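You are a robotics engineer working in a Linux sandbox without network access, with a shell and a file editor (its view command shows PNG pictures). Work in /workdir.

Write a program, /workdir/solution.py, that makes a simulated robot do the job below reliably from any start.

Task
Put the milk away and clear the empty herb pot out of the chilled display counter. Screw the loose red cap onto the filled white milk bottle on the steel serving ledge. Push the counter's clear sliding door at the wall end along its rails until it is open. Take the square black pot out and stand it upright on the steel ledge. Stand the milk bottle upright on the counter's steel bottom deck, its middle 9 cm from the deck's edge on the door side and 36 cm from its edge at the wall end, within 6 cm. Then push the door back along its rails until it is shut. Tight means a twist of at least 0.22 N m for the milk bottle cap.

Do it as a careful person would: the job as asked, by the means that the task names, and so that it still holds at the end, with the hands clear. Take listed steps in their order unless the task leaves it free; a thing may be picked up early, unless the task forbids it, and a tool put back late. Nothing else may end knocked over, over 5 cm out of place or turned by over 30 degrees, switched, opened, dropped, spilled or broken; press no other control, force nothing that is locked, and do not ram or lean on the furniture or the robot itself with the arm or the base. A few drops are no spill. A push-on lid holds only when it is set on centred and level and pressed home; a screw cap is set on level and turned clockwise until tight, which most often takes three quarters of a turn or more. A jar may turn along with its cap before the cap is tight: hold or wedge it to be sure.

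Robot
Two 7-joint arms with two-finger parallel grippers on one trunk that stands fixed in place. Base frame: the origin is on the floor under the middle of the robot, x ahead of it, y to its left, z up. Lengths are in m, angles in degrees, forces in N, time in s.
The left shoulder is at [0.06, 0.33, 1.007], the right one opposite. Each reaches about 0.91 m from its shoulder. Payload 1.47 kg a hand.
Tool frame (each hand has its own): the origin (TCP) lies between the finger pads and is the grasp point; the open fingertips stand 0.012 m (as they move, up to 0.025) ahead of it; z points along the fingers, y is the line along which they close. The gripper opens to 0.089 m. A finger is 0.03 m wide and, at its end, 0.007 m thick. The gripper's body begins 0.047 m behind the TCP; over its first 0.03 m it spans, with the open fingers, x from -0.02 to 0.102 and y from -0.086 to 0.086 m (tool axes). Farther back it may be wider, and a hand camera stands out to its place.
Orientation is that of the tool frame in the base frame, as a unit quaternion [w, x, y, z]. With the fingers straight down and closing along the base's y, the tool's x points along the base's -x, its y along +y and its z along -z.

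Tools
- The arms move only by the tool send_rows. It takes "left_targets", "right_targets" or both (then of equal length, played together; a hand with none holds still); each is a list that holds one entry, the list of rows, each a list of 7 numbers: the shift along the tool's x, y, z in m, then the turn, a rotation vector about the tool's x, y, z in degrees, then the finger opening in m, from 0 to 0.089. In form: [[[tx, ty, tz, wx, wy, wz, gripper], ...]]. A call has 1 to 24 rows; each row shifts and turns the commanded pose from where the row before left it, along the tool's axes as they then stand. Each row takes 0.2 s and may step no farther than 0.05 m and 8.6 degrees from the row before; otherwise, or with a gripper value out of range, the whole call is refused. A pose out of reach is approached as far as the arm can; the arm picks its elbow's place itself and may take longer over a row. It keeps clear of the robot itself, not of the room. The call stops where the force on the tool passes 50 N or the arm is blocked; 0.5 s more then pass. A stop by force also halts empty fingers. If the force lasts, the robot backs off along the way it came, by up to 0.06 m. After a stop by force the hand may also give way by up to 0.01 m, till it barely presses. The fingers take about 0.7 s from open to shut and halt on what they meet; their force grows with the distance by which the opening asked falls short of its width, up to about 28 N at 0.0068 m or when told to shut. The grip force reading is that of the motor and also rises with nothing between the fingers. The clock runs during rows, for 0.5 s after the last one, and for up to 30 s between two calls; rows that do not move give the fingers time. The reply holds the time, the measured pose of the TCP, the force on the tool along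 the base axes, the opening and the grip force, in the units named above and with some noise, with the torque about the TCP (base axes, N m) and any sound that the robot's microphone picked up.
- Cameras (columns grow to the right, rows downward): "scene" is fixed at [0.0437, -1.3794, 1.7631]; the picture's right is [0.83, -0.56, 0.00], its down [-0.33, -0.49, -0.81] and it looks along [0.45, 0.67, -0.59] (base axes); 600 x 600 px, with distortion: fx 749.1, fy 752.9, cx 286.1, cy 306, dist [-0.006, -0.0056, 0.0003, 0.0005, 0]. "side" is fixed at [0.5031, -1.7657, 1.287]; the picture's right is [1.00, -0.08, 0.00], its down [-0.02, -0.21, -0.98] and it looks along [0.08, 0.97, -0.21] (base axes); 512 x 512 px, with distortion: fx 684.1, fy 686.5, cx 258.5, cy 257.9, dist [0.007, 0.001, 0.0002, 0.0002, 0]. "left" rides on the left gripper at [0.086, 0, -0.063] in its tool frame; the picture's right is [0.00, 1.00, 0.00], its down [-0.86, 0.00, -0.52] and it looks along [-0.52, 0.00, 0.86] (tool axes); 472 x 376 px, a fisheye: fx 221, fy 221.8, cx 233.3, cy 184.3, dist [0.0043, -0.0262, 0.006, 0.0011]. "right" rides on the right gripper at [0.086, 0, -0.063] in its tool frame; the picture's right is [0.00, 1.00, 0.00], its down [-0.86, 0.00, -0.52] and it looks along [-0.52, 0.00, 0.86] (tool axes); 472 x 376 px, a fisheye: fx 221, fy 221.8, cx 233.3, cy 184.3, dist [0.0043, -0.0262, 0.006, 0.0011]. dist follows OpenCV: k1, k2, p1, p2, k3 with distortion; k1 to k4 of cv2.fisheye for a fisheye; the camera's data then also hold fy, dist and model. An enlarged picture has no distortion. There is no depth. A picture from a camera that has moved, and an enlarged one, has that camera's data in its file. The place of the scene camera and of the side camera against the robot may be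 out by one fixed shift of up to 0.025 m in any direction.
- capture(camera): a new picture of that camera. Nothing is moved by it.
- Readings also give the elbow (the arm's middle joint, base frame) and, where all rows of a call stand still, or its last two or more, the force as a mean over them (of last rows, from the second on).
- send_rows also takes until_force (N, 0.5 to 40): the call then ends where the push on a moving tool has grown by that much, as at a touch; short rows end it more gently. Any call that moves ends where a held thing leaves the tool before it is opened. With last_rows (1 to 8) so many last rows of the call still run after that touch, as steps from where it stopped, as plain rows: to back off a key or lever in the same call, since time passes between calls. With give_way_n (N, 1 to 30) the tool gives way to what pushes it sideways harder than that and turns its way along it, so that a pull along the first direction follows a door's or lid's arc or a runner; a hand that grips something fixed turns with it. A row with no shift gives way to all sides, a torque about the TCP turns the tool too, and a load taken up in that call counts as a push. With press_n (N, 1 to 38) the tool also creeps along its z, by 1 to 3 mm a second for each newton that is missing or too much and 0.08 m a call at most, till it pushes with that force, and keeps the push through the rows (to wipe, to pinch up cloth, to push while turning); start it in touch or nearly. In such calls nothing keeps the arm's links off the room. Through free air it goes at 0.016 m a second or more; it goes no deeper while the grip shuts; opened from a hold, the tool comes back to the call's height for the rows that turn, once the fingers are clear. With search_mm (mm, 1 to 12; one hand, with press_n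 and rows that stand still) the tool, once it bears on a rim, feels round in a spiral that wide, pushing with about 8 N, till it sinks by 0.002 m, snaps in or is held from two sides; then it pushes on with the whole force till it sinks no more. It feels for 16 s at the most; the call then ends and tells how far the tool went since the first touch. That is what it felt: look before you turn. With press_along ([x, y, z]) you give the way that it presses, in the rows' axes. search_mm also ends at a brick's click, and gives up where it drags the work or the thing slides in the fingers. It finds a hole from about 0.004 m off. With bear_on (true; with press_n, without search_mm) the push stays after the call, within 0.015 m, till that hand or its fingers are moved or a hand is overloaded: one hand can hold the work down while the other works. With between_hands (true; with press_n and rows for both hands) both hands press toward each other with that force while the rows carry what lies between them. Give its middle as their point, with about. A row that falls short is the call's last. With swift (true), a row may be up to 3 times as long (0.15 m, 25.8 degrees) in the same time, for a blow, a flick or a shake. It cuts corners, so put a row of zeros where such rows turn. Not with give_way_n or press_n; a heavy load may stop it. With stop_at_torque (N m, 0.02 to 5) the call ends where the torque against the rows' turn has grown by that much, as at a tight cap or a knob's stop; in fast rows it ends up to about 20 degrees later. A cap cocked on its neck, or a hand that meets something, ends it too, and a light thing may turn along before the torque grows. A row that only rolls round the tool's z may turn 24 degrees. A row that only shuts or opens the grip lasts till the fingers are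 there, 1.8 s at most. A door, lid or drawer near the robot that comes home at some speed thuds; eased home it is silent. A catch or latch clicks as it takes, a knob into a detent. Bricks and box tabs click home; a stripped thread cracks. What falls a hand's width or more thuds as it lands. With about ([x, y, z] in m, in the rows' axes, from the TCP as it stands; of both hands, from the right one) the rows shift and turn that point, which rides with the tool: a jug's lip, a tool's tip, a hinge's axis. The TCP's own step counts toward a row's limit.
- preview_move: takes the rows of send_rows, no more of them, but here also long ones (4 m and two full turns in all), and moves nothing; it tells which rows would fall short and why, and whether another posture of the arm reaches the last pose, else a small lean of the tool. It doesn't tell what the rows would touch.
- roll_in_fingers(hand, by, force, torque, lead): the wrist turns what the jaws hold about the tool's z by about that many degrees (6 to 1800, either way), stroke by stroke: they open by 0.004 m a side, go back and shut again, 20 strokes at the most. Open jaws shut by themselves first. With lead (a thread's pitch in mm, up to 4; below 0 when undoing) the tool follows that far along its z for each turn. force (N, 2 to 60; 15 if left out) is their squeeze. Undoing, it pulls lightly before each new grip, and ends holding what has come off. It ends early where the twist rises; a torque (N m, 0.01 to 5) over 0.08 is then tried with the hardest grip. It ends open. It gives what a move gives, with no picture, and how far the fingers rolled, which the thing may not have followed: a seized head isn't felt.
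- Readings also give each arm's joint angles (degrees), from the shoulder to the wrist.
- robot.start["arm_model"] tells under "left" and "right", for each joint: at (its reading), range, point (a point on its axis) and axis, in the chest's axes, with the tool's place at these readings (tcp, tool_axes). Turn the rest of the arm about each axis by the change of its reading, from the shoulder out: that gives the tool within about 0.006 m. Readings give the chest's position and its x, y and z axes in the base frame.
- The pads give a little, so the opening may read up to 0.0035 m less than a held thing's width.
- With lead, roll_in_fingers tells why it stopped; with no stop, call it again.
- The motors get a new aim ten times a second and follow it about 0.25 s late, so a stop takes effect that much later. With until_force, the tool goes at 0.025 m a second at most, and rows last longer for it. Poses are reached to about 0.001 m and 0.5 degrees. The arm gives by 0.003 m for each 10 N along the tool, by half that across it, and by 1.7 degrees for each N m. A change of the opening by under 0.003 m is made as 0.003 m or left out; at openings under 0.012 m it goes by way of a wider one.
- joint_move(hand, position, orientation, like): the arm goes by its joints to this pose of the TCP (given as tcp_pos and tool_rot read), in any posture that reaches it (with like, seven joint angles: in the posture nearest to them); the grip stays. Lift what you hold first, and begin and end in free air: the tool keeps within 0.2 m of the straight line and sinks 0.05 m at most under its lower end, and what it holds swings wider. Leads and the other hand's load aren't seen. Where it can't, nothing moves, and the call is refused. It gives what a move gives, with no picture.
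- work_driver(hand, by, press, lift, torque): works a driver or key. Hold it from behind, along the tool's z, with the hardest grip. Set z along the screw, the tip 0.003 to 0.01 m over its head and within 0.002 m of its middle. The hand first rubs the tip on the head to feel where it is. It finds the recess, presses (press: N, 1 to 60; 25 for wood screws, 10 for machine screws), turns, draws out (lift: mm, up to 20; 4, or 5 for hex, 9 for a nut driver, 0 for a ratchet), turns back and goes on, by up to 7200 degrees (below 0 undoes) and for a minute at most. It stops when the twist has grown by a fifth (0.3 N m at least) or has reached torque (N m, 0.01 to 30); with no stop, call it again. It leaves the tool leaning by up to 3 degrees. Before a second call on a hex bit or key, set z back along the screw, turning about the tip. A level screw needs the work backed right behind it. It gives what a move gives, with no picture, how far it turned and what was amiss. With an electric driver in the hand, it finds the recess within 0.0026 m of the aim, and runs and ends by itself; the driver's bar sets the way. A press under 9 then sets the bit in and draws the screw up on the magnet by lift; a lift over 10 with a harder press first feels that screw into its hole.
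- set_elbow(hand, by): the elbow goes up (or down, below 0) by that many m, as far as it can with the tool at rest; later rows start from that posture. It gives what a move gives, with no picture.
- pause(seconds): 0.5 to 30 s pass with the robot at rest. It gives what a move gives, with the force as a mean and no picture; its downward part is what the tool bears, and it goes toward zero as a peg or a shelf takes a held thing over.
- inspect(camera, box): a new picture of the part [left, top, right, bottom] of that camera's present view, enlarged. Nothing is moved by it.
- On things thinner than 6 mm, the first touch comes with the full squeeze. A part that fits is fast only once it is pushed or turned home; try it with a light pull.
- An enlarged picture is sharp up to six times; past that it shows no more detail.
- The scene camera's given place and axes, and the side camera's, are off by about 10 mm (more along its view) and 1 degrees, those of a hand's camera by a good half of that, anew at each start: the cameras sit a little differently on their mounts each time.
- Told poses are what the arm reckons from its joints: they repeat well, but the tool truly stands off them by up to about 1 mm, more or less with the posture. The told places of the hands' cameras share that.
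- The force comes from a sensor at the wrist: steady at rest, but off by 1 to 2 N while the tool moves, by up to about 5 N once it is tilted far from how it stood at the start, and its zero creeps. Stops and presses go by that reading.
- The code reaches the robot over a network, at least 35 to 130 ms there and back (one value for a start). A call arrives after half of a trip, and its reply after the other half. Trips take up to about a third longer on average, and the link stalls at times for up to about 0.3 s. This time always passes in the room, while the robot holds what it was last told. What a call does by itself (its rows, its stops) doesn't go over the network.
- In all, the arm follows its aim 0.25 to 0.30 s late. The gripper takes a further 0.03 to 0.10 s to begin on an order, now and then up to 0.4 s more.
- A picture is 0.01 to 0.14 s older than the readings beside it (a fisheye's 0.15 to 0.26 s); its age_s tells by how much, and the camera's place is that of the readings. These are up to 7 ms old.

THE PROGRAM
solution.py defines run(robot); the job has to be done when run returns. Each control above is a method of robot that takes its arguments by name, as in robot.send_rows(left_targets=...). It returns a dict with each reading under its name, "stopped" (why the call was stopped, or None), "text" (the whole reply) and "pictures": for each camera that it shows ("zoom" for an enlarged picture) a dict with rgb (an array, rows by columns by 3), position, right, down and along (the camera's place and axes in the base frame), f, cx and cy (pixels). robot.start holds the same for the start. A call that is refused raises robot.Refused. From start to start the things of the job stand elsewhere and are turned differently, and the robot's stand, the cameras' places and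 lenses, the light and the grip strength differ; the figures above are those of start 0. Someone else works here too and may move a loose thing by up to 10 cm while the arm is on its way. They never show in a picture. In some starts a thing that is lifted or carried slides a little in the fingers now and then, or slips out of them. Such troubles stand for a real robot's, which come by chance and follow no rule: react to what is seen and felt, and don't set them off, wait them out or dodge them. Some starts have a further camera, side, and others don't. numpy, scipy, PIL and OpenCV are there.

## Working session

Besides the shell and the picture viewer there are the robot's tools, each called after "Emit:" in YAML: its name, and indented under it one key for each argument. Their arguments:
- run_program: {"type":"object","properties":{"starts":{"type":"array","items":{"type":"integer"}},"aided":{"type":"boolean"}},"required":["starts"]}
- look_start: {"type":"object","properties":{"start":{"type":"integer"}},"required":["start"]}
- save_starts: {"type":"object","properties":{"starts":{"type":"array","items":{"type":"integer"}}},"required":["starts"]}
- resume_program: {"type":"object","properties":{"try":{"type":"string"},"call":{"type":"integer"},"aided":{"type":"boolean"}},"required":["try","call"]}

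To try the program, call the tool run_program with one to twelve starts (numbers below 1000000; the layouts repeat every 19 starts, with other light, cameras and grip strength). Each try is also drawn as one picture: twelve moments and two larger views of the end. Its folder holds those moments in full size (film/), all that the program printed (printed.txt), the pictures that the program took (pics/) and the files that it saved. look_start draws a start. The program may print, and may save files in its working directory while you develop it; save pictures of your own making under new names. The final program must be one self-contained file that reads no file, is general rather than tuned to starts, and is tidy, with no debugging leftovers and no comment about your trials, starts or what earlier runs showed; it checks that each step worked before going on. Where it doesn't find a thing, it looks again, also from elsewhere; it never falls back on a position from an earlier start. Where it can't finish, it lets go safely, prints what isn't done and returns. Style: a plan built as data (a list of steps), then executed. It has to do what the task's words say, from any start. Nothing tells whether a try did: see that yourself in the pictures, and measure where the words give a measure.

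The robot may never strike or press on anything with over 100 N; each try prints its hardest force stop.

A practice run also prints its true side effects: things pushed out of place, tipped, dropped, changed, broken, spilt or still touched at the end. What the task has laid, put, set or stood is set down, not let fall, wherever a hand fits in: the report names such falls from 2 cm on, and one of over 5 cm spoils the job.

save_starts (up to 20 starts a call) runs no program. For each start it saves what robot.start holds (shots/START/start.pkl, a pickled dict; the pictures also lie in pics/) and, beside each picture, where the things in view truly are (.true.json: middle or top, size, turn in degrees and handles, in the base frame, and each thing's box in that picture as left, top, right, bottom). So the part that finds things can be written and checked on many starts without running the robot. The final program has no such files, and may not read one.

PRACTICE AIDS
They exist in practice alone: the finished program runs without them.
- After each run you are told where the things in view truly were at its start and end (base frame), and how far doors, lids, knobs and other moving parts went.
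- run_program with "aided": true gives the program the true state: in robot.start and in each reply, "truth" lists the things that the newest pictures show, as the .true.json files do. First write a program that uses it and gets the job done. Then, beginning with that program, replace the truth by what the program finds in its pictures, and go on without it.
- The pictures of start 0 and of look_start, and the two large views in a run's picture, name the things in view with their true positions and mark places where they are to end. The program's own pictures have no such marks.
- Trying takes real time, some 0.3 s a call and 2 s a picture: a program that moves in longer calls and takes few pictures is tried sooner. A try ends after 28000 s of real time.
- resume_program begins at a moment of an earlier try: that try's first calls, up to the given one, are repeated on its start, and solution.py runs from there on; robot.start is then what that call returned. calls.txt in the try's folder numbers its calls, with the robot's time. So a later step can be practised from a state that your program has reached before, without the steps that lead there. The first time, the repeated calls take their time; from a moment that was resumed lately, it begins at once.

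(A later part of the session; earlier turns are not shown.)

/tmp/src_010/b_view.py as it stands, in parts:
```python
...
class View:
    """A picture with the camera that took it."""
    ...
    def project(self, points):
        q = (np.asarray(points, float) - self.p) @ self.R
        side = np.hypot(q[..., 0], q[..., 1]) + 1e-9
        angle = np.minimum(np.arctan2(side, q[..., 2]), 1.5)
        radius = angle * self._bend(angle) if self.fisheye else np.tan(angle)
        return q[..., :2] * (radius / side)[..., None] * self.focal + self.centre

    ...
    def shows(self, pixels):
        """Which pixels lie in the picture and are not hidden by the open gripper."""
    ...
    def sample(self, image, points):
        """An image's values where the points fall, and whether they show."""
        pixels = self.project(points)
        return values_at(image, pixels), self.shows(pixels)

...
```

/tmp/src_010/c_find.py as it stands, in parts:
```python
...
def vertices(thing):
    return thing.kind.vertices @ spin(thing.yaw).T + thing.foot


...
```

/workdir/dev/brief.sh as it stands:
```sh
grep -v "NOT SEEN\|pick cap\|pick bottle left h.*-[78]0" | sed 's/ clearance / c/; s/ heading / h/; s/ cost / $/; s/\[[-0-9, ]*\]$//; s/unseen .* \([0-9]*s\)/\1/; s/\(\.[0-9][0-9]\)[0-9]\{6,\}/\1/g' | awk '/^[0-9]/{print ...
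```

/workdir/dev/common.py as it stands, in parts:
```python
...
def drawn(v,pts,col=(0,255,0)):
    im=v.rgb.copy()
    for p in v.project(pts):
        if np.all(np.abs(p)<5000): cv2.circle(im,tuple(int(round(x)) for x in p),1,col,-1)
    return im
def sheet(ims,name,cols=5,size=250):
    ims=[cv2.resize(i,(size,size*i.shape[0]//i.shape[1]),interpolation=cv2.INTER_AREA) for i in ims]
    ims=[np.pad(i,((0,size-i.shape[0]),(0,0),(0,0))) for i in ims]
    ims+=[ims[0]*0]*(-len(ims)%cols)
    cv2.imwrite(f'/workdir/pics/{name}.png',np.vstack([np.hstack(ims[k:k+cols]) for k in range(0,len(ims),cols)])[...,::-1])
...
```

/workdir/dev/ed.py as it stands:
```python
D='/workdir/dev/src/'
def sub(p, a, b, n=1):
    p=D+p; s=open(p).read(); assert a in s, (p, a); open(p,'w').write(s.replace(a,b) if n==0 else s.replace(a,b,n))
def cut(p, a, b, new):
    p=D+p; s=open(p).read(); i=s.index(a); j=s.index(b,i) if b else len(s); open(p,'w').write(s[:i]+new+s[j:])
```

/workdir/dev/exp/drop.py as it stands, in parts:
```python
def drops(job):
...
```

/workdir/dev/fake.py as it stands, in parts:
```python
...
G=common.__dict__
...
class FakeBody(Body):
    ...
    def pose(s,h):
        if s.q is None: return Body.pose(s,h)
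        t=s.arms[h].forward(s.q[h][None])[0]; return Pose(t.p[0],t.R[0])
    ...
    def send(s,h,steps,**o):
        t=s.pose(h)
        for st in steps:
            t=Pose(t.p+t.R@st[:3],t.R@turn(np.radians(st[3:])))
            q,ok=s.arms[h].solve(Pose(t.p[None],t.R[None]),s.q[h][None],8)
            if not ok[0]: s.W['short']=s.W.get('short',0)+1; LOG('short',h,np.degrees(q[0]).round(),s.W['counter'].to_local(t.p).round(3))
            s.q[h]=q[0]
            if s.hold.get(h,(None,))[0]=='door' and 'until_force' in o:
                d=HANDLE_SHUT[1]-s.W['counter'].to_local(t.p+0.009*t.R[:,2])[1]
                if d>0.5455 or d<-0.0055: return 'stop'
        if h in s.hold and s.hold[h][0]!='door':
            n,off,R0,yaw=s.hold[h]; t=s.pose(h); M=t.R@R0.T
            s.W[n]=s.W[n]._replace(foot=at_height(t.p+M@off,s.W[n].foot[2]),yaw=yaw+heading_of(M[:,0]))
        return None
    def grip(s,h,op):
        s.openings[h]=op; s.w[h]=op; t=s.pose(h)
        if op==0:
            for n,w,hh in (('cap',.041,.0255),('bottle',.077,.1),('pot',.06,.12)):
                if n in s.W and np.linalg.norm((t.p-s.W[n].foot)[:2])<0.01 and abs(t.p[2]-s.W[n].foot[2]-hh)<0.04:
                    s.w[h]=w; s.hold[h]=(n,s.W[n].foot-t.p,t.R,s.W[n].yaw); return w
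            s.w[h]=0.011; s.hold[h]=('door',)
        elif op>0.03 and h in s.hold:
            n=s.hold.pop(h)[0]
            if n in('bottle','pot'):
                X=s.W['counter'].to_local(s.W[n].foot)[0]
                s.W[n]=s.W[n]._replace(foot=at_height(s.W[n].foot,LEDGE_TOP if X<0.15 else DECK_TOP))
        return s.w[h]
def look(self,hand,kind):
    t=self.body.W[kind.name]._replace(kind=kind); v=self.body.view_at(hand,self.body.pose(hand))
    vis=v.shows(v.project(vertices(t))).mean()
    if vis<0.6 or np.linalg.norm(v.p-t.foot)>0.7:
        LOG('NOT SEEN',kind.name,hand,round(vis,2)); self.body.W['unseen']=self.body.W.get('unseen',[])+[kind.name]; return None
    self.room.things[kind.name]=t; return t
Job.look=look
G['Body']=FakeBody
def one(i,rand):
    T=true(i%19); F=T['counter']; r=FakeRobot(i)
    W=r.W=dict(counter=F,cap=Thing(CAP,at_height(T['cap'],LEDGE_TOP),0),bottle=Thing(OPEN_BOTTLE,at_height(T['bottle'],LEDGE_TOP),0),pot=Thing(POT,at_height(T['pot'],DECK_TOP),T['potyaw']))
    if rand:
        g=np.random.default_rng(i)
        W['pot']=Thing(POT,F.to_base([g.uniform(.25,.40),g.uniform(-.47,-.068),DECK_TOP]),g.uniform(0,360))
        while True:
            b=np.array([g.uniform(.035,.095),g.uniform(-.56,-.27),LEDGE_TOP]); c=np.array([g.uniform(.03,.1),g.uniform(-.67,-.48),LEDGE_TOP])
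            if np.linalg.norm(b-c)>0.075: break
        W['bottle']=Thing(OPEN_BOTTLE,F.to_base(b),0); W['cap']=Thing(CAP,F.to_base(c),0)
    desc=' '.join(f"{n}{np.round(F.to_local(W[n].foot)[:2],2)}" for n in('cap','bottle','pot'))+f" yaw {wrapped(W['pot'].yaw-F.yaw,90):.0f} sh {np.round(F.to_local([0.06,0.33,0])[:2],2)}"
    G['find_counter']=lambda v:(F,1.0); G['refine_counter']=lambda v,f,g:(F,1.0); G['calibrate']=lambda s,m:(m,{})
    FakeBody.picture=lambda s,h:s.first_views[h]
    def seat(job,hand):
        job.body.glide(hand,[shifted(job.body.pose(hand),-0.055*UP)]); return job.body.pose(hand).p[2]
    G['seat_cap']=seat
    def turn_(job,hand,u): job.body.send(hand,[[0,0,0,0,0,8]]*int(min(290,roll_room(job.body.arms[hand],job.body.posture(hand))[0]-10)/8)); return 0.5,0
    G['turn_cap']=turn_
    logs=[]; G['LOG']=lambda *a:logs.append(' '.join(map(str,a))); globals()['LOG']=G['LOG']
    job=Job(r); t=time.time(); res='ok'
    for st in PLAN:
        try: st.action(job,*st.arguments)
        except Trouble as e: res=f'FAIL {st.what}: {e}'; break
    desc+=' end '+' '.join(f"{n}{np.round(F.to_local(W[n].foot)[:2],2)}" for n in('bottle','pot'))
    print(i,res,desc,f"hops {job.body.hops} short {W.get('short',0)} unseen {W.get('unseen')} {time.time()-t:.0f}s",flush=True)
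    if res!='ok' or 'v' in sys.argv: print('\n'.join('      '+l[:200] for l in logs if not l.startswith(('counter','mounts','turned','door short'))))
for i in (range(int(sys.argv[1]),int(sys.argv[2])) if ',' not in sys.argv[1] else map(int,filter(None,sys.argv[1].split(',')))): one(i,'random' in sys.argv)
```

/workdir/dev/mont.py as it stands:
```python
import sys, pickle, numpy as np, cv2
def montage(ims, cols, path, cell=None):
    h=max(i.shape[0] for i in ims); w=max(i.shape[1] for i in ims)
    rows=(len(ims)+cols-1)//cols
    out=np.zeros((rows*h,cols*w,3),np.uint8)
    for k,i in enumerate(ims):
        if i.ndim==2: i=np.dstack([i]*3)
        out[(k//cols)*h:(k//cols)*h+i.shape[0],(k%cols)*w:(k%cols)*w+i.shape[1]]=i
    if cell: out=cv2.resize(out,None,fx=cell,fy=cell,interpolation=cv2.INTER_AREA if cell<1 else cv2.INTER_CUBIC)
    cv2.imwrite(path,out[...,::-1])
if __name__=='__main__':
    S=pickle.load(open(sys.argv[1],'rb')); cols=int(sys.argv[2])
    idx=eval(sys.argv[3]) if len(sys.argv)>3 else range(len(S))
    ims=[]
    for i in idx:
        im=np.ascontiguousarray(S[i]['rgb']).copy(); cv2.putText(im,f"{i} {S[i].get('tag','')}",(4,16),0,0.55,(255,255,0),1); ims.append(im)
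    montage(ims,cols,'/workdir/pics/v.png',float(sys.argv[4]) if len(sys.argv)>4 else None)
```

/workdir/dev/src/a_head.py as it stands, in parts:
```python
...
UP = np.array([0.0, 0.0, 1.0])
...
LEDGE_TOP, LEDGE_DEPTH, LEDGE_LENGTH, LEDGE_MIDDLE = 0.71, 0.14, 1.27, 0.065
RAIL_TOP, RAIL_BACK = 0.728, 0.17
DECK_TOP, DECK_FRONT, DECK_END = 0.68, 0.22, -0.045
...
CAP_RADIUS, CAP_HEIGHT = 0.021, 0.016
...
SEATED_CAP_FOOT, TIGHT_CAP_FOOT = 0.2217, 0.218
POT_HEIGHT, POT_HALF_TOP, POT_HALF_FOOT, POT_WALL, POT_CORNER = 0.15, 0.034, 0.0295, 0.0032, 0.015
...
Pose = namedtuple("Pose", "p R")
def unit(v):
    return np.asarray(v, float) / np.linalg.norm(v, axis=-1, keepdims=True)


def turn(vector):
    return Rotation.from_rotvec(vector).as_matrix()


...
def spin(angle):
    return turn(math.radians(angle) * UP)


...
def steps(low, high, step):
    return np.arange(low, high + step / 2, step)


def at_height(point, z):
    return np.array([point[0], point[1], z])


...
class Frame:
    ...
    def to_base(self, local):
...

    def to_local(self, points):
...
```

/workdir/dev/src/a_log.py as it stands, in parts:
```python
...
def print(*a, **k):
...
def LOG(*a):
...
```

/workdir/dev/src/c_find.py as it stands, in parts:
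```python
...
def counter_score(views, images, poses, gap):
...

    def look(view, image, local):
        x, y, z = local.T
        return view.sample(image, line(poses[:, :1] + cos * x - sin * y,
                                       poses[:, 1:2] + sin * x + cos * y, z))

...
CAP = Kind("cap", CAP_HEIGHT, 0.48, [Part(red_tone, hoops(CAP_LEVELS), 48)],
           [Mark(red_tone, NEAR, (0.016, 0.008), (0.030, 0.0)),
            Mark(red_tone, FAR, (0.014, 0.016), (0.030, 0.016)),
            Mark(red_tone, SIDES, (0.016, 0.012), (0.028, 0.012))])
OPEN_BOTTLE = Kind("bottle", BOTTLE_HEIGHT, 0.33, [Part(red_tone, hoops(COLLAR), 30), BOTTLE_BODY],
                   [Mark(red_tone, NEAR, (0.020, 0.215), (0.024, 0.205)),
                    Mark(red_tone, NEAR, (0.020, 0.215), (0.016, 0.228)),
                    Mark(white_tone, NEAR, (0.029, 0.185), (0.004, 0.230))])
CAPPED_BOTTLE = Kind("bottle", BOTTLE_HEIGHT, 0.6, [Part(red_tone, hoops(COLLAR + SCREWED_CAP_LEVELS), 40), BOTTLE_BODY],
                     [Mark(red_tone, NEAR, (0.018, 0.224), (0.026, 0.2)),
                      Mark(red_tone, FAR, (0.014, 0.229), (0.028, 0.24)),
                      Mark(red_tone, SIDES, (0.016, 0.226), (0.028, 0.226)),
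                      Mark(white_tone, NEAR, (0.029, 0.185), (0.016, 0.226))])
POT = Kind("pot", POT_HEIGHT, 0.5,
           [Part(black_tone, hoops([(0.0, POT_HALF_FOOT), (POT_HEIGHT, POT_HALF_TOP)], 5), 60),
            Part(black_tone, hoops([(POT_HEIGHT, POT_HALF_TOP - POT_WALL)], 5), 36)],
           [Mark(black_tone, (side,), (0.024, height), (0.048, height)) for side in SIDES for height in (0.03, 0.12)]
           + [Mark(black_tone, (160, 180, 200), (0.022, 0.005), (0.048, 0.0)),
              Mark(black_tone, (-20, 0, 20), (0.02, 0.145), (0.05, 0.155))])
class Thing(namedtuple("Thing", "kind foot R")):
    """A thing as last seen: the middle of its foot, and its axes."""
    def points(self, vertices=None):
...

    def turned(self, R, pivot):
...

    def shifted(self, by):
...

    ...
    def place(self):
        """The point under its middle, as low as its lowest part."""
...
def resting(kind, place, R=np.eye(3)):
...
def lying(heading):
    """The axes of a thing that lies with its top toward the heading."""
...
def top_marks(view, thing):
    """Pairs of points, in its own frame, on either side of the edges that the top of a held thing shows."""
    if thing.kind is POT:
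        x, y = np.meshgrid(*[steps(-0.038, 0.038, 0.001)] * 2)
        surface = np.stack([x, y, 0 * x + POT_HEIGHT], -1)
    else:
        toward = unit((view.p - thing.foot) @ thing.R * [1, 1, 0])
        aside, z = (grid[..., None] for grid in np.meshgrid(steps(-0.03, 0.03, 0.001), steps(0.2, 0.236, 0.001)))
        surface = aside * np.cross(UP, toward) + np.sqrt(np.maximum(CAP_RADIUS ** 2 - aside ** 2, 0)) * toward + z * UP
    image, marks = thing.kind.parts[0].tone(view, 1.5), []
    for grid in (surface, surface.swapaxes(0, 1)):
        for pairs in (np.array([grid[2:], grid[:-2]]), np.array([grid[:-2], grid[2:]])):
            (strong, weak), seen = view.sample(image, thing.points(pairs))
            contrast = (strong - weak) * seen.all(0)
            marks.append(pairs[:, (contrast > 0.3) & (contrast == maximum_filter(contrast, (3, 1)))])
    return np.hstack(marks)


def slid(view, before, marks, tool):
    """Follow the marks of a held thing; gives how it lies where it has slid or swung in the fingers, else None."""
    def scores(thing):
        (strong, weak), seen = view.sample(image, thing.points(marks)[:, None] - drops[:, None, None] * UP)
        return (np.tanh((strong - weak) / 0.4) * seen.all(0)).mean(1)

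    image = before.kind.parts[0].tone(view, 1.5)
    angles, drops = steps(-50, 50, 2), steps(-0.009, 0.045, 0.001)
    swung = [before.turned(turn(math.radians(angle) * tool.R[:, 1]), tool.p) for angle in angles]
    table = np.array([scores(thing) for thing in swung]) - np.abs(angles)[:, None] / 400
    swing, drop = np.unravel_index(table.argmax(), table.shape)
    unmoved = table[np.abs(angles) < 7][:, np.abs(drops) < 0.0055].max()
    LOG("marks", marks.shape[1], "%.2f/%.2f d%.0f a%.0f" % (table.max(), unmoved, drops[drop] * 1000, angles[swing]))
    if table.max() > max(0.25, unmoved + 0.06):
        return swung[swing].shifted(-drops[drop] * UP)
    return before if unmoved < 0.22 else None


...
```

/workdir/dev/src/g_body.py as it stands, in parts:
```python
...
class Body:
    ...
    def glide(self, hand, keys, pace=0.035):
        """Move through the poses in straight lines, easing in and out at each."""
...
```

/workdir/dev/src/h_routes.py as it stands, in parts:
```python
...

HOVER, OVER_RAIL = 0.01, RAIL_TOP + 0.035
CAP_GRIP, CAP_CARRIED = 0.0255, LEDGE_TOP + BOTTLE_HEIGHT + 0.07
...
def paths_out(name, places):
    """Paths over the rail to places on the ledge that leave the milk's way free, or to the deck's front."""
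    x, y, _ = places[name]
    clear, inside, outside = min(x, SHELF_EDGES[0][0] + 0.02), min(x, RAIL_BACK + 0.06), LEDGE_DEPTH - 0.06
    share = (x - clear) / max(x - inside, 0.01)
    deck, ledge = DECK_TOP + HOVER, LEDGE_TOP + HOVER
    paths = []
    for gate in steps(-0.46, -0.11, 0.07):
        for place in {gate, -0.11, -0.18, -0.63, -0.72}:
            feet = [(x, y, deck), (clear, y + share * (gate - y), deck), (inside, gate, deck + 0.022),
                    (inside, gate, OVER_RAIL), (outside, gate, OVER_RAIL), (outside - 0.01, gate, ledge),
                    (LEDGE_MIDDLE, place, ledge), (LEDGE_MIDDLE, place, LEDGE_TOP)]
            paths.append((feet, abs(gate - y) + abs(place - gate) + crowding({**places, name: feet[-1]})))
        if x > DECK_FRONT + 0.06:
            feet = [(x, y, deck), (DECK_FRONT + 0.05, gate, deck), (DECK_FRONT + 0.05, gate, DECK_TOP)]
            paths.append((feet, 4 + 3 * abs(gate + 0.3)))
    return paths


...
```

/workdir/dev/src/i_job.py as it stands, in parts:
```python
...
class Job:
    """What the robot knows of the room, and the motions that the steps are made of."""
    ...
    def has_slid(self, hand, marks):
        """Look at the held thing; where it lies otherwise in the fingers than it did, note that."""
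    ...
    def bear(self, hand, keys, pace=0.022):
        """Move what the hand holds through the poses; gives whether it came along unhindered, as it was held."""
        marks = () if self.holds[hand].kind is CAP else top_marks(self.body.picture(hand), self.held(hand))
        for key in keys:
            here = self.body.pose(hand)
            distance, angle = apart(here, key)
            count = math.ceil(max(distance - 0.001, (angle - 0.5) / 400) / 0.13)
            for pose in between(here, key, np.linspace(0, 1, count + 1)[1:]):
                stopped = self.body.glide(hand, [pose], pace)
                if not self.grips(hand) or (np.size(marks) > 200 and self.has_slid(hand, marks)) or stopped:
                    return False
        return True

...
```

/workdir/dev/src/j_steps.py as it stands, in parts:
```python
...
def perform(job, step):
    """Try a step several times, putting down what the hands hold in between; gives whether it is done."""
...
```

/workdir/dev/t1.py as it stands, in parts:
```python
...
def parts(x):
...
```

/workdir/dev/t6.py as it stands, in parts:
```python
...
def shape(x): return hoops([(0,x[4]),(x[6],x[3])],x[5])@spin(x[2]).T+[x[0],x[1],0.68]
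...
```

Emit:
run_program:
  starts: [1,2,4]
  aided: true

```text
start 1: the program ran to its end; ended at 393 s after 267 calls; force stops 0; side effects: none; picture: runs/014_start1/film.png
truly, at the start (base frame, m): milk bottle middle [0.628, -0.067, 0.825], turned -71.0 degrees; wall end sliding door middle [0.824, 0.051, 0.964], slid to 0.0 (shut 0.0, open 0.54); square herb pot middle [0.871, 0.176, 0.755], turned 11.0 degrees; steel serving ledge top [0.605, -0.263, 0.71], turned 0.0 degrees; display counter deck top [0.98, -0.263, 0.68], turned 0.0 degrees
truly, at the end (base frame, m): milk bottle middle [0.627, -0.068, 0.825], turned -73.0 degrees; wall end sliding door middle [0.824, -0.488, 0.964], slid to 0.5395 (shut 0.0, open 0.54); square herb pot middle [0.607, 0.268, 0.785], turned 38.0 degrees; steel serving ledge top [0.605, -0.263, 0.71], turned 0.0 degrees; display counter deck top [0.98, -0.263, 0.68], turned 0.0 degrees
truly, parts that move: wall end sliding door slides from 0 (shut) to 540 (open) mm: 0 at the start, 0 to 539.5 on the way, 539.5 at the end; aisle end sliding door slides from 0 (shut) to 540 (open) mm: 0 at the start, 0 to 0 on the way, 0 at the end; swing stopper turns from 0 (shut) to 125 (open) degrees: 116.4 at the start, 116.4 to 116.4 on the way, 116.4 at the end; swing stopper turns from 0 (shut) to 125 (open) degrees: 115.4 at the start, 115.4 to 115.4 on the way, 115.4 at the end
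bottle 0.005 0 None
bottle 0.01 0 (array([0, 0, 3]), 0)
bottle 0.02 0 (array([0, 1, 2]), 1)
bottle 0.03 0 (array([-1,  0,  5]), 0)
bottle 0.0 10 (array([-3, 20,  2]), 10)
bottle 0.01 20 (array([-8, 40, 18]), 20)
touch
bottle 0.01 -7 (array([-1,  6,  0]), 3)
pot 0.005 0 None
pot 0.01 0 (array([-3, -1,  0]), 2)
pot 0.02 0 (array([-13,  -2,   1]), 6)
pot 0.0 10 None
touch
touch
pot 0.01 -7 (array([14,  3, -1]), 7)
Trouble: there is no way to get at the bottle.
Trouble: there is no way to get at the bottle.
Trouble: there is no way to get at the bottle.
Trouble: there is no way to get at the bottle.
Trouble: there is no way to get at the bottle.
Not done: stand the milk on the deck; push the door shut; see that the pot still stands on the ledge; take the hands clear

start 2: the program ran to its end; ended at 446 s after 285 calls; force stops 0; side effects: none; picture: runs/014_start2/film.png
truly, at the start (base frame, m): milk bottle middle [0.533, -0.072, 0.825], turned -45.0 degrees; wall end sliding door middle [0.774, 0.001, 0.964], slid to 0.0 (shut 0.0, open 0.54); square herb pot middle [0.761, -0.06, 0.755], turned -164.0 degrees; steel serving ledge top [0.555, -0.312, 0.71], turned 0.0 degrees; display counter deck top [0.93, -0.312, 0.68], turned 0.0 degrees; milk bottle cap middle [0.55, -0.25, 0.718], turned 0.0 degrees
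truly, at the end (base frame, m): milk bottle middle [0.536, -0.07, 0.825], turned -44.0 degrees; wall end sliding door middle [0.774, -0.538, 0.964], slid to 0.5395 (shut 0.0, open 0.54); square herb pot middle [0.555, 0.213, 0.785], turned -149.0 degrees; steel serving ledge top [0.555, -0.312, 0.71], turned 0.0 degrees; display counter deck top [0.93, -0.312, 0.68], turned 0.0 degrees; milk bottle cap middle [0.536, -0.07, 0.935], turned 91.0 degrees
truly, parts that move: wall end sliding door slides from 0 (shut) to 540 (open) mm: 0 at the start, 0 to 539.5 on the way, 539.5 at the end; aisle end sliding door slides from 0 (shut) to 540 (open) mm: 0 at the start, 0 to 0 on the way, 0 at the end; swing stopper turns from 0 (shut) to 125 (open) degrees: 116.4 at the start, 116.4 to 116.4 on the way, 116.4 at the end; swing stopper turns from 0 (shut) to 125 (open) degrees: 115.4 at the start, 115.4 to 115.4 on the way, 115.4 at the end; swing stopper turns from 0 (shut) to 125 (open) degrees: 120.4 at the start, 120.4 to 120.4 on the way, 120.4 at the end; swing stopper turns from 0 (shut) to 125 (open) degrees: 116.4 at the start, 116.4 to 116.4 on the way, 116.4 at the end
bottle 0.005 0 None
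bottle 0.01 0 (array([0, 0, 1]), 0)
bottle 0.02 0 (array([-4,  1,  0]), 2)
bottle 0.03 0 (array([-1,  1,  4]), 1)
bottle 0.0 10 (array([-3,  2,  1]), 2)
bottle 0.01 20 None
touch
bottle 0.01 -7 (array([ 2, -1,  1]), 1)
pot 0.005 0 None
pot 0.01 0 (array([-1,  4,  0]), 2)
pot 0.02 0 (array([-3,  8,  1]), 4)
pot 0.0 10 None
pot 0.01 20 (array([-22,  56,  20]), 30)
pot 0.0 35 (array([-10,  25,  -1]), 13)
pot 0.01 -7 (array([-2,  1,  0]), 1)
Trouble: there is no way to get at the bottle.
Trouble: there is no way to get at the bottle.
Trouble: there is no way to get at the bottle.
Trouble: there is no way to get at the bottle.
Trouble: there is no way to get at the bottle.
Not done: stand the milk on the deck; push the door shut; see that the pot still stands on the ledge; take the hands clear

start 4: the program ran to its end; ended at 422 s after 284 calls; force stops 0; side effects: none; picture: runs/014_start4/film.png
truly, at the start (base frame, m): milk bottle middle [0.536, -0.118, 0.825], turned 163.0 degrees; wall end sliding door middle [0.774, -0.049, 0.964], slid to 0.0 (shut 0.0, open 0.54); square herb pot middle [0.798, -0.147, 0.755], turned -176.0 degrees; steel serving ledge top [0.555, -0.363, 0.71], turned 0.0 degrees; display counter deck top [0.93, -0.363, 0.68], turned 0.0 degrees
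truly, at the end (base frame, m): milk bottle middle [0.554, -0.305, 0.825], turned 163.0 degrees; wall end sliding door middle [0.774, -0.588, 0.964], slid to 0.5395 (shut 0.0, open 0.54); square herb pot middle [0.557, 0.165, 0.785], turned -156.0 degrees; steel serving ledge top [0.555, -0.363, 0.71], turned 0.0 degrees; display counter deck top [0.93, -0.363, 0.68], turned 0.0 degrees; milk bottle cap middle [0.554, -0.305, 0.935], turned 90.0 degrees; plastic tub middle [0.656, 0.665, 1.022], turned 62.0 degrees
truly, parts that move: wall end sliding door slides from 0 (shut) to 540 (open) mm: 0 at the start, 0 to 539.5 on the way, 539.5 at the end; aisle end sliding door slides from 0 (shut) to 540 (open) mm: 0 at the start, 0 to 0 on the way, 0 at the end; swing stopper turns from 0 (shut) to 125 (open) degrees: 116.4 at the start, 116.4 to 116.4 on the way, 116.4 at the end; swing stopper turns from 0 (shut) to 125 (open) degrees: 115.4 at the start, 115.4 to 115.4 on the way, 115.4 at the end; swing stopper turns from 0 (shut) to 125 (open) degrees: 120.4 at the start, 120.4 to 120.4 on the way, 120.4 at the end
bottle 0.005 0 None
bottle 0.01 0 (array([0, 0, 1]), 0)
bottle 0.02 0 (array([0, 0, 2]), 0)
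bottle 0.03 0 (array([0, 0, 3]), 0)
bottle 0.0 10 (array([ 0,  4, -1]), 2)
bottle 0.01 20 (array([ 0, 41, 17]), 20)
touch
bottle 0.01 -7 (array([1, 2, 0]), 1)
pot 0.005 0 None
pot 0.01 0 (array([ 5,  0, -2]), 2)
pot 0.02 0 None
pot 0.0 10 None
touch
touch
pot 0.01 -7 None
Trouble: there is no way to get at the bottle.
Trouble: there is no way to get at the bottle.
Trouble: there is no way to get at the bottle.
Trouble: there is no way to get at the bottle.
Trouble: there is no way to get at the bottle.
Not done: stand the milk on the deck; push the door shut; see that the pot still stands on the ledge; take the hands clear
```

```bash
cd /workdir/dev; grep -n -A14 "^def paths_in" /tmp/src_010/h_routes.py; grep -n -A8 "^def path_gaps" /tmp/src_010/h_routes.py; grep -n "^HOVER" /tmp/src_010/h_routes.py
cat > t24.py <<'EOF'
from common import *
import common
def V(d):
    v=View.__new__(View); v.__dict__.update(d); v.rgb=cv2.imdecode(v.rgb,1); v.told=Pose(*v.told); return v
def T(t): return Thing(getattr(common,t[0]),t[1],t[2])
ims=[]
for f in sorted(glob.glob(f'/workdir/runs/014*/slides_{sys.argv[1]}.pkl')):
    D=pickle.load(open(f,'rb')); base=V(D['base']); hold=T(D['hold']); marks=top_marks(base,hold); row=[]
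    common.LOG=lambda *a:row.append(a[2])
    ims.append(drawn(base,hold.points(marks.mean(0))))
    for d in D['data']:
        v=V(d['view']); got=slid(v,T(d['before']),marks,Pose(*d['tool'])); row[-1]='[%d,%d] '%(d['up']*1000,d['pitch'])+row[-1]+('!' if got else '')
        if (d['up'],d['pitch']) in ((0.02,0),(0.0,10),(0.01,-7)): ims.append(drawn(v,hold.points(marks.mean(0))))
    print(' | '.join(row))
sheet(ims,'v',4,330)
EOF
python t24.py bottle; python t24.py pot
```

```text
86:def paths_in(counter, name, places):
87-    """Paths over the rail and low over the deck to the milk's place."""
88-    x, y, z = places[name]
89-    inside, outside = RAIL_BACK + 0.06, LEDGE_DEPTH - 0.055
90-    deck, over, ledge = DECK_TOP + HOVER, RAIL_TOP + 0.016, LEDGE_TOP + HOVER
91-    end = [(*MILK_GOAL, deck), (*MILK_GOAL, DECK_TOP)]
92-    if z < LEDGE_TOP - 0.01:
93-        return [(counter.to_base([(x, y, deck)] + end), 0.0)]
94-    return [(counter.to_base([(x, y, ledge), (outside, gate, ledge), (outside, gate, over), (inside, gate, over),
95-                              (inside + 0.01, gate, deck)] + end), abs(gate - y) + abs(gate - MILK_GOAL[1]))
96-            for gate in (-0.3, -0.36, -0.405, -0.44)]
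97-
98-
99-def path_gaps(thing, feet, solids):
100-    """How near the thing comes to the solids at each point along a path of its foot."""
99:def path_gaps(thing, feet, solids):
100-    """How near the thing comes to the solids at each point along a path of its foot."""
101-    rods = ([(0.03 * UP, 0.12 * UP, 0.036)] if thing.kind is POT
102-            else [(0.02 * UP, 0.158 * UP, BOTTLE_RADIUS), (0.16 * UP, 0.212 * UP, CAP_RADIUS)])
103-    centres, radii = beads(rods)
104-    places = np.vstack([np.linspace(a, b, 20) for a, b in zip([thing.foot, *feet], feet)])
105-    return (gaps(places[:, None] + centres, solids) - radii).min(1)
106-
107-
3:HOVER = 0.007
[5,0] 0.68/0.68 d4 a0 | [10,0] 0.58/0.38 d7 a0! | [20,0] 0.51/0.26 d18 a0! | [30,0] 0.47/0.15 d25 a0! | [0,10] 0.23/0.13 d-2 a8! | [10,20] 0.03/0.03 d-2 a4! | [10,-7] 0.60/0.42 d10 a-10!
[5,0] 0.58/0.58 d5 a-2 | [10,0] 0.59/0.40 d9 a0! | [20,0] 0.52/0.21 d20 a-2! | [30,0] 0.38/0.19 d25 a0! | [0,10] 0.50/0.29 d-1 a8! | [10,20] 0.27/0.27 d-2 a0 | [10,-7] 0.55/0.31 d9 a-6!
[5,0] 0.66/0.66 d5 a0 | [10,0] 0.68/0.43 d9 a0! | [20,0] 0.62/0.20 d18 a0! | [30,0] 0.51/0.07 d28 a0! | [0,10] 0.34/0.28 d1 a8! | [10,20] 0.17/0.17 d-5 a-2! | [10,-7] 0.64/0.33 d11 a-8!
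[5,0] 0.85/0.85 d4 a-2 | [10,0] 0.83/0.22 d11 a-2! | [20,0] 0.75/0.19 d19 a-6! | [0,10] 0.78/0.77 d-3 a-8 | [10,-7] 0.74/0.13 d12 a0!
[5,0] 0.83/0.83 d4 a-2 | [10,0] 0.75/0.33 d10 a-2! | [20,0] 0.62/0.16 d20 a-4! | [0,10] 0.61/0.61 d-2 a-6 | [10,20] 0.57/0.49 d6 a-10! | [0,35] 0.41/0.33 d3 a22! | [10,-7] 0.78/0.32 d10 a-8!
[5,0] 0.84/0.84 d5 a0 | [10,0] 0.78/0.63 d12 a-2! | [20,0] 0.67/0.64 d8 a0 | [0,10] 0.65/0.65 d-1 a-8 | [10,-7] 0.82/0.80 d10 a0
```

View /workdir/pics/v.png

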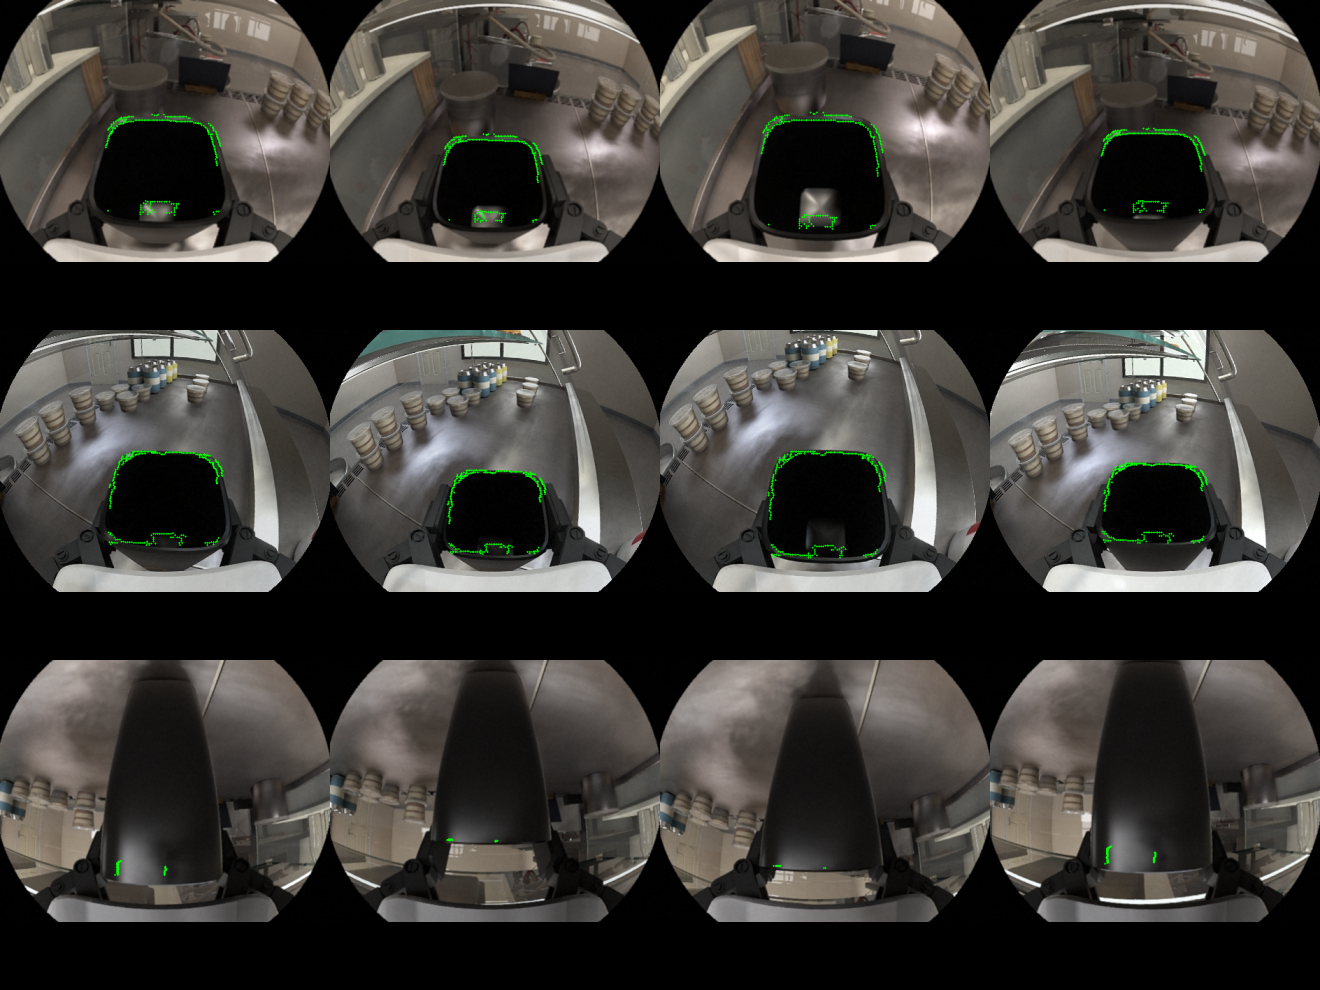

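```bash
cd /workdir/dev; cat > /tmp/e.py <<'EOF'
import sys; sys.path.insert(0,'/workdir/dev')
from ed import *
cut('c_find.py','''    if thing.kind is POT:
        x, y = np.meshgrid''','''    image, marks =''','''    camera = (view.p - thing.foot) @ thing.R
    if thing.kind is POT and camera[2] > POT_HEIGHT + 0.02:
        x, y = np.meshgrid(*[steps(-0.038, 0.038, 0.001)] * 2)
        surface = np.stack([x, y, 0 * x + POT_HEIGHT], -1)
    else:
        radius, height = (POT_HALF_TOP, POT_HEIGHT) if thing.kind is POT else (CAP_RADIUS, TIGHT_CAP_FOOT)
        toward = unit(camera * [1, 1, 0])
        aside, z = np.meshgrid(steps(-radius - 0.009, radius + 0.009, 0.001), height + steps(-0.018, 0.018, 0.001))
        bulge = np.sqrt(np.maximum(radius ** 2 - aside ** 2, 0))
        surface = np.stack([aside, bulge, z], -1) @ [np.cross(UP, toward), toward, UP]
''')
sub('h_routes.py','''    deck, ledge = DECK_TOP + HOVER, LEDGE_TOP + HOVER
    end =''','''    deck, ledge = DECK_TOP + UNDER_SHELF, LEDGE_TOP + HOVER
    end =''')
sub('h_routes.py','HOVER, OVER_RAIL = 0.01, RAIL_TOP + 0.035','HOVER, UNDER_SHELF, OVER_RAIL = 0.01, 0.007, RAIL_TOP + 0.035')
EOF
python /tmp/e.py; python t24.py pot
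python - <<'EOF'
import re
s=open('/workdir/dev/fake.py').read()
a=s.index("        if h in s.hold and s.hold[h][0]!='door':"); b=s.index("def look(")
s=s[:a]+'''        if h in s.hold and s.hold[h][0]!='door':
            n,th,t0=s.hold[h]; t=s.pose(h)
            s.W[n]=th.turned(t.R@t0.R.T,t0.p).shifted(t.p-t0.p)
        if 'until_force' in o and h in s.hold and s.hold[h][0]!='door':
            th=s.W[s.hold[h][0]]; low=th.place[2]-floor(s.W,th)
            if low<-0.001:
                t=s.pose(h); s.send(h,[[*(-low*UP@t.R),0,0,0]]); return 'touch'
        return None
    def grip(s,h,op):
        s.openings[h]=op; s.w[h]=op; t=s.pose(h)
        if op==0:
            for n,w,r in (('cap',.041,.03),('bottle',.077,.04),('pot',.06,.065)):
                if n in s.W and np.linalg.norm(t.p-s.W[n].middle)<r and not any(v[0]==n for v in s.hold.values()):
                    s.w[h]=w; s.hold[h]=(n,s.W[n],t); return w
            s.w[h]=0.011; s.hold[h]=('door',)
        elif op>0.03 and h in s.hold:
            n=s.hold.pop(h)[0]
            if n in('bottle','pot','cap'):
                th=s.W[n]
                if n=='cap' and th.foot[2]>0.9: del s.W['cap']
                else:
                    if abs(th.place[2]-floor(s.W,th))>0.004: LOG('DROPPED',n,th.place[2]); s.W['short']=99
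                    s.W[n]=resting(th.kind,at_height(th.place,floor(s.W,th)),th.R)
        return s.w[h]
def floor(W,th): return LEDGE_TOP if W['counter'].to_local(th.middle)[0]<0.15 else DECK_TOP
Job.has_slid=lambda s,h,m:False
G['top_marks']=lambda v,t:()
'''+s[b:]
s=s.replace("v.project(vertices(t))","v.project(t.points())")
s=s.replace("cap=Thing(CAP,at_height(T['cap'],LEDGE_TOP),0),bottle=Thing(OPEN_BOTTLE,at_height(T['bottle'],LEDGE_TOP),0),pot=Thing(POT,at_height(T['pot'],DECK_TOP),T['potyaw'])","cap=resting(CAP,at_height(T['cap'],LEDGE_TOP)),bottle=resting(OPEN_BOTTLE,at_height(T['bottle'],LEDGE_TOP)),pot=resting(POT,at_height(T['pot'],DECK_TOP),spin(T['potyaw']))")
s=s.replace("DECK_TOP]),g.uniform(0,360))","DECK_TOP]),spin(g.uniform(0,360)))").replace("Thing(OPEN_BOTTLE,F.to_base(b),0)","resting(OPEN_BOTTLE,F.to_base(b))").replace("Thing(CAP,F.to_base(c),0)","resting(CAP,F.to_base(c))")
s=s.replace("    desc=' '.join(","""    g=np.random.default_rng(i+1000)
    if 'flip' in sys.argv: W['cap']=resting(CAP,W['cap'].place,turn([math.pi,0,0]))
    if 'edge' in sys.argv: W['cap']=resting(CAP,W['cap'].place,lying(g.uniform(0,360)))
    if 'lypot' in sys.argv: W['pot']=resting(POT,F.to_base([g.uniform(.26,.38),g.uniform(-.42,-.14),DECK_TOP]),lying(g.uniform(0,360)))
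    desc=' '.join(""",1)
s=s.replace("return 0.5,0","job.body.glide(hand,[shifted(job.body.pose(hand),-0.003*UP)]); return 0.5,270")
s=s.replace("""        try: st.action(job,*st.arguments)
        except Trouble as e: res=f'FAIL {st.what}: {e}'; break""","""        if 'lybottle' in sys.argv and st.action is put_milk_in:
            W['bottle']=resting(CAPPED_BOTTLE,*((F.to_base([g.uniform(.29,.36),g.uniform(-.42,-.25),DECK_TOP]),lying(F.yaw+g.uniform(-110,110))) if i%2 else (F.to_base([.07,g.uniform(-.55,-.4),LEDGE_TOP]),lying(F.yaw+g.choice([-90,90])+g.uniform(-10,10)))))
        G['print']=lambda *a:logs.append('!! '+str(a[0]))
        good=perform(job,st); G['print']=builtins.print
        if not good: res=f'FAIL {st.what}'; break""")
s=s.replace("    if res!='ok' or","    if any(l.startswith('!!') for l in logs) or")
open('/workdir/dev/fake.py','w').write(s)
EOF
nproc; (for r in "0 5" "5 10" "10 15" "15 19"; do OMP_NUM_THREADS=1 python fake.py $r > /tmp/f_${r// /_}.txt 2>&1 & done; wait); cat /tmp/f_0_5.txt /tmp/f_5_10.txt /tmp/f_10_15.txt /tmp/f_15_19.txt | sh brief.sh | grep .
```

```text
[5,0] 0.85/0.85 d4 a-2 | [10,0] 0.83/0.22 d11 a-2! | [20,0] 0.75/0.19 d19 a-6! | [0,10] 0.78/0.77 d-3 a-8 | [10,-7] 0.74/0.13 d12 a0!
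[5,0] 0.83/0.83 d4 a-2 | [10,0] 0.75/0.33 d10 a-2! | [20,0] 0.62/0.16 d20 a-4! | [0,10] 0.61/0.61 d-2 a-6 | [10,20] 0.57/0.49 d6 a-10! | [0,35] 0.41/0.33 d3 a22! | [10,-7] 0.78/0.32 d10 a-8!
[5,0] 0.74/0.74 d4 a6 | [10,0] 0.72/0.72 d3 a2 | [20,0] 0.55/0.45 d20 a16! | [0,10] 0.55/0.55 d-0 a0 | [10,-7] 0.70/0.67 d10 a14
2
0 ok cap[ 0.06 -0.57] bottle[ 0.07 -0.37] pot[ 0.36 -0.28] yaw -33 sh [-0.43  0.01] end bottle[ 0.31 -0.41] pot[ 0.06 -0.11] hops 58 short 0 36s
1 ok cap[ 0.06 -0.57] bottle[ 0.09 -0.44] pot[ 0.33 -0.2 ] yaw 11 sh [-0.48 -0.04] end bottle[ 0.31 -0.4 ] pot[ 0.06 -0.11] hops 67 short 0 23s
2 ok cap[ 0.06 -0.57] bottle[ 0.04 -0.4 ] pot[ 0.27 -0.38] yaw 16 sh [-0.43  0.01] end bottle[ 0.31 -0.41] pot[ 0.06 -0.11] hops 63 short 0 22s
3 ok cap[ 0.06 -0.57] bottle[ 0.05 -0.36] pot[ 0.32 -0.35] yaw 43 sh [-0.43  0.01] end bottle[ 0.31 -0.41] pot[ 0.06 -0.11] hops 66 short 0 20s
4 ok cap[ 0.06 -0.57] bottle[ 0.05 -0.39] pot[ 0.31 -0.42] yaw 4 sh [-0.43  0.06] end bottle[ 0.31 -0.41] pot[ 0.06 -0.11] hops 54 short 0 36s
5 ok cap[ 0.06 -0.57] bottle[ 0.09 -0.4 ] pot[ 0.35 -0.24] yaw -2 sh [-0.43 -0.04] end bottle[ 0.31 -0.4 ] pot[ 0.06 -0.11] hops 47 short 0 36s
6 ok cap[ 0.06 -0.57] bottle[ 0.08 -0.36] pot[ 0.27 -0.42] yaw -11 sh [-0.43  0.06] end bottle[ 0.31 -0.41] pot[ 0.06 -0.11] hops 49 short 0 60s
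7 ok cap[ 0.06 -0.57] bottle[ 0.08 -0.43] pot[ 0.26 -0.07] yaw -32 sh [-0.48  0.06] end bottle[ 0.31 -0.41] pot[ 0.06 -0.11] hops 68 short 0 24s
8 ok cap[ 0.06 -0.57] bottle[ 0.08 -0.42] pot[ 0.38 -0.3 ] yaw 39 sh [-0.43  0.01] end bottle[ 0.31 -0.41] pot[ 0.07 -0.11] hops 59 short 0 18s
9 ok cap[ 0.06 -0.57] bottle[ 0.08 -0.35] pot[ 0.28 -0.47] yaw 21 sh [-0.43 -0.04] end bottle[ 0.31 -0.41] pot[ 0.06 -0.11] hops 54 short 0 15s
10 ok cap[ 0.06 -0.57] bottle[ 0.04 -0.47] pot[ 0.35 -0.2 ] yaw 21 sh [-0.43 -0.04] end bottle[ 0.31 -0.4 ] pot[ 0.06 -0.18] hops 38 short 6 45s
11 ok cap[ 0.06 -0.57] bottle[ 0.05 -0.4 ] pot[ 0.33 -0.4 ] yaw -24 sh [-0.43  0.06] end bottle[ 0.31 -0.41] pot[ 0.06 -0.11] hops 52 short 0 38s
12 ok cap[ 0.06 -0.57] bottle[ 0.03 -0.47] pot[ 0.28 -0.24] yaw -18 sh [-0.43 -0.04] end bottle[ 0.31 -0.41] pot[ 0.06 -0.11] hops 48 short 0 19s
13 ok cap[ 0.06 -0.57] bottle[ 0.06 -0.48] pot[ 0.42 -0.33] yaw -3 sh [-0.21 -0.08] end bottle[ 0.31 -0.4 ] pot[ 0.07 -0.72] hops 81 short 0 39s
14 ok cap[ 0.06 -0.57] bottle[ 0.05 -0.46] pot[ 0.25 -0.4 ] yaw -15 sh [-0.43 -0.04] end bottle[ 0.31 -0.41] pot[ 0.06 -0.11] hops 46 short 0 7s
15 ok cap[ 0.06 -0.57] bottle[ 0.07 -0.46] pot[ 0.37 -0.3 ] yaw 7 sh [-0.43 -0.04] end bottle[ 0.31 -0.4 ] pot[ 0.06 -0.18] hops 44 short 1 39s
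16 ok cap[ 0.06 -0.57] bottle[ 0.07 -0.36] pot[ 0.35 -0.08] yaw -39 sh [-0.43  0.01] end bottle[ 0.31 -0.4 ] pot[ 0.06 -0.11] hops 65 short 0 35s
17 ok cap[ 0.06 -0.57] bottle[ 0.04 -0.45] pot[ 0.27 -0.34] yaw 29 sh [-0.43  0.01] end bottle[ 0.31 -0.41] pot[ 0.06 -0.11] hops 62 short 0 25s
18 ok cap[ 0.06 -0.57] bottle[ 0.09 -0.46] pot[ 0.29 -0.25] yaw 24 sh [-0.43  0.01] end bottle[ 0.31 -0.4 ] pot[ 0.06 -0.11] hops 64 short 0 20s
```

```bash
cd /workdir/dev; cat > /tmp/e.py <<'EOF'
import sys; sys.path.insert(0,'/workdir/dev')
from ed import *
cut('c_find.py','''    image, marks =''','''    image = before.kind''','''    image, marks = thing.kind.parts[0].tone(view, 1.5), []
    for grid in (surface, surface.swapaxes(0, 1)):
        pairs = np.array([[grid[2:], grid[:-2]], [grid[:-2], grid[2:]]])
        (strong, weak), seen = view.sample(image, thing.points(pairs))
        contrast = (strong - weak) * seen.all(0)
        marks.append(pairs[:, (contrast > 0.3) & (contrast == maximum_filter(contrast, (1, 3, 1)))])
    return [pairs for pairs in marks if pairs.shape[1] > 12]


def slid(view, before, marks, tool):
    """Follow the marks of a held thing; gives how it lies where it has slid or swung in the fingers, else None."""
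    def scores(thing, pairs):
        (strong, weak), seen = view.sample(image, thing.points(pairs)[:, None] - drops[:, None, None] * UP)
        return (np.tanh((strong - weak) / 0.4) * seen.all(0)).mean(1)

''')
sub('c_find.py','''table = np.array([scores(thing) for thing in swung]) - np.abs(angles)[:, None] / 400''','''table = np.mean([[scores(thing, pairs) for thing in swung] for pairs in marks], 0) - np.abs(angles)[:, None] / 250''')
sub('c_find.py','marks.shape[1], "%.2f','[m.shape[1] for m in marks], "%.2f')
sub('c_find.py','''"""Pairs of points, in its own frame, on either side of the edges that the top of a held thing shows."""''','''"""Pairs of points, in its own frame, across the level and the upright edges that a held thing's top shows."""''')
sub('i_job.py','(np.size(marks) > 200 and self.has_slid(hand, marks))','(marks and self.has_slid(hand, marks))')
sub('i_job.py','marks = () if','marks = [] if')
EOF
python /tmp/e.py; sed -i 's/marks.mean(0)/np.hstack(marks).mean(0)/g' t24.py; sed -i 's/marks.shape\[1\]/len(marks)/' t23.py; python t24.py pot; python t24.py bottle;  OMP_NUM_THREADS=1 python t23.py '010*'
```

```text
[5,0] 0.85/0.85 d4 a-2 | [10,0] 0.83/0.22 d11 a-2! | [20,0] 0.74/0.19 d19 a-6! | [0,10] 0.77/0.76 d-3 a-8 | [10,-7] 0.74/0.13 d12 a0!
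[5,0] 0.83/0.83 d4 a-2 | [10,0] 0.75/0.33 d10 a-2! | [20,0] 0.61/0.16 d20 a-2! | [0,10] 0.60/0.60 d-2 a-6 | [10,20] 0.55/0.48 d6 a-10! | [0,35] 0.37/0.33 d3 a22 | [10,-7] 0.77/0.31 d10 a-8!
[5,0] 0.73/0.73 d4 a4 | [10,0] 0.72/0.72 d3 a2 | [20,0] 0.53/0.45 d20 a14! | [0,10] 0.55/0.55 d-0 a0 | [10,-7] 0.68/0.67 d7 a8
[5,0] 0.68/0.68 d4 a0 | [10,0] 0.59/0.54 d7 a0 | [20,0] 0.61/0.33 d18 a0! | [30,0] 0.56/0.13 d25 a0! | [0,10] 0.19/0.02 d-2 a8! | [10,20] 0.03/0.03 d-2 a4! | [10,-7] 0.52/0.37 d10 a-8!
[5,0] 0.57/0.57 d3 a0 | [10,0] 0.60/0.44 d9 a0! | [20,0] 0.51/0.20 d17 a0! | [30,0] 0.39/0.18 d25 a0! | [0,10] 0.48/0.22 d-1 a8! | [10,20] 0.22/0.22 d-2 a0! | [10,-7] 0.55/0.26 d9 a-6!
[5,0] 0.66/0.66 d5 a0 | [10,0] 0.69/0.48 d9 a0! | [20,0] 0.62/0.20 d18 a0! | [30,0] 0.53/0.06 d28 a0! | [0,10] 0.29/0.28 d-2 a10 | [10,20] 0.15/0.15 d-5 a0! | [10,-7] 0.61/0.32 d11 a-8!
start16 pot 2 0.75/0.75 d5 a0 | 0.68/0.45 d8 a0! | 0.30/0.06 d15 a-4! | 0.34/0.11 d16 a-4! | 0.24/0.18 d17 a2! | 0.24/0.21 d8 a4! | 0.25/0.25 d2 a-2
0 ['p0.60/0.60 d2 a4', 'b0.58/0.58 d-0 a0', 'b0.36/0.36 d1 a0', 'p0.46/0.46 d1 a0', 'b0.55/0.55 d-0 a0', 'b0.66/0.66 d1 a0', 'p0.76/0.76 d-1 a0', 'b0.65/0.65 d-0 a0', 'p0.83/0.83 d1 a0', 'b0.56/0.56 d1 a-2', 'b0.73/0.73 d-0 a0', 'p0.75/0.75 d-0 a0', 'b0.57/0.57 d1 a0', 'p0.75/0.75 d-0 a0', 'b0.58/0.58 d-0 a0', 'p0.76/0.76 d-0 a0', 'b0.60/0.60 d-0 a0', 'p0.56/0.56 d1 a0', 'b0.32/0.32 d-0 a0', 'b0.45/0.45 d-0 a0', 'p0.82/0.82 d-0 a0', 'b0.64/0.64 d-2 a2']
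```

```bash
cd /workdir/dev; cat > t25.py <<'EOF'
from common import *
import common
def V(d):
    v=View.__new__(View); v.__dict__.update(d); v.rgb=cv2.imdecode(v.rgb,1); v.told=Pose(*v.told); return v
def T(t): return Thing(getattr(common,t[0]),t[1],t[2])
D=pickle.load(open('/workdir/runs/014_start4/slides_pot.pkl','rb')); base=V(D['base']); hold=T(D['hold']); marks=top_marks(base,hold)
print([m.shape for m in marks],(base.p-hold.foot)@hold.R)
ims=[drawn(base,hold.points(np.hstack(marks).mean(0)))]
for d in D['data'][1:3]:
    v=V(d['view']); ims.append(drawn(v,hold.points(np.hstack(marks).mean(0))))
sheet([(255*(i/255.)**0.6).astype(np.uint8) for i in ims],'v',3,440)
EOF
python t25.py
```

```text
[(2, 75, 3)] [-0.11002079  0.0003504   0.13006026]
```

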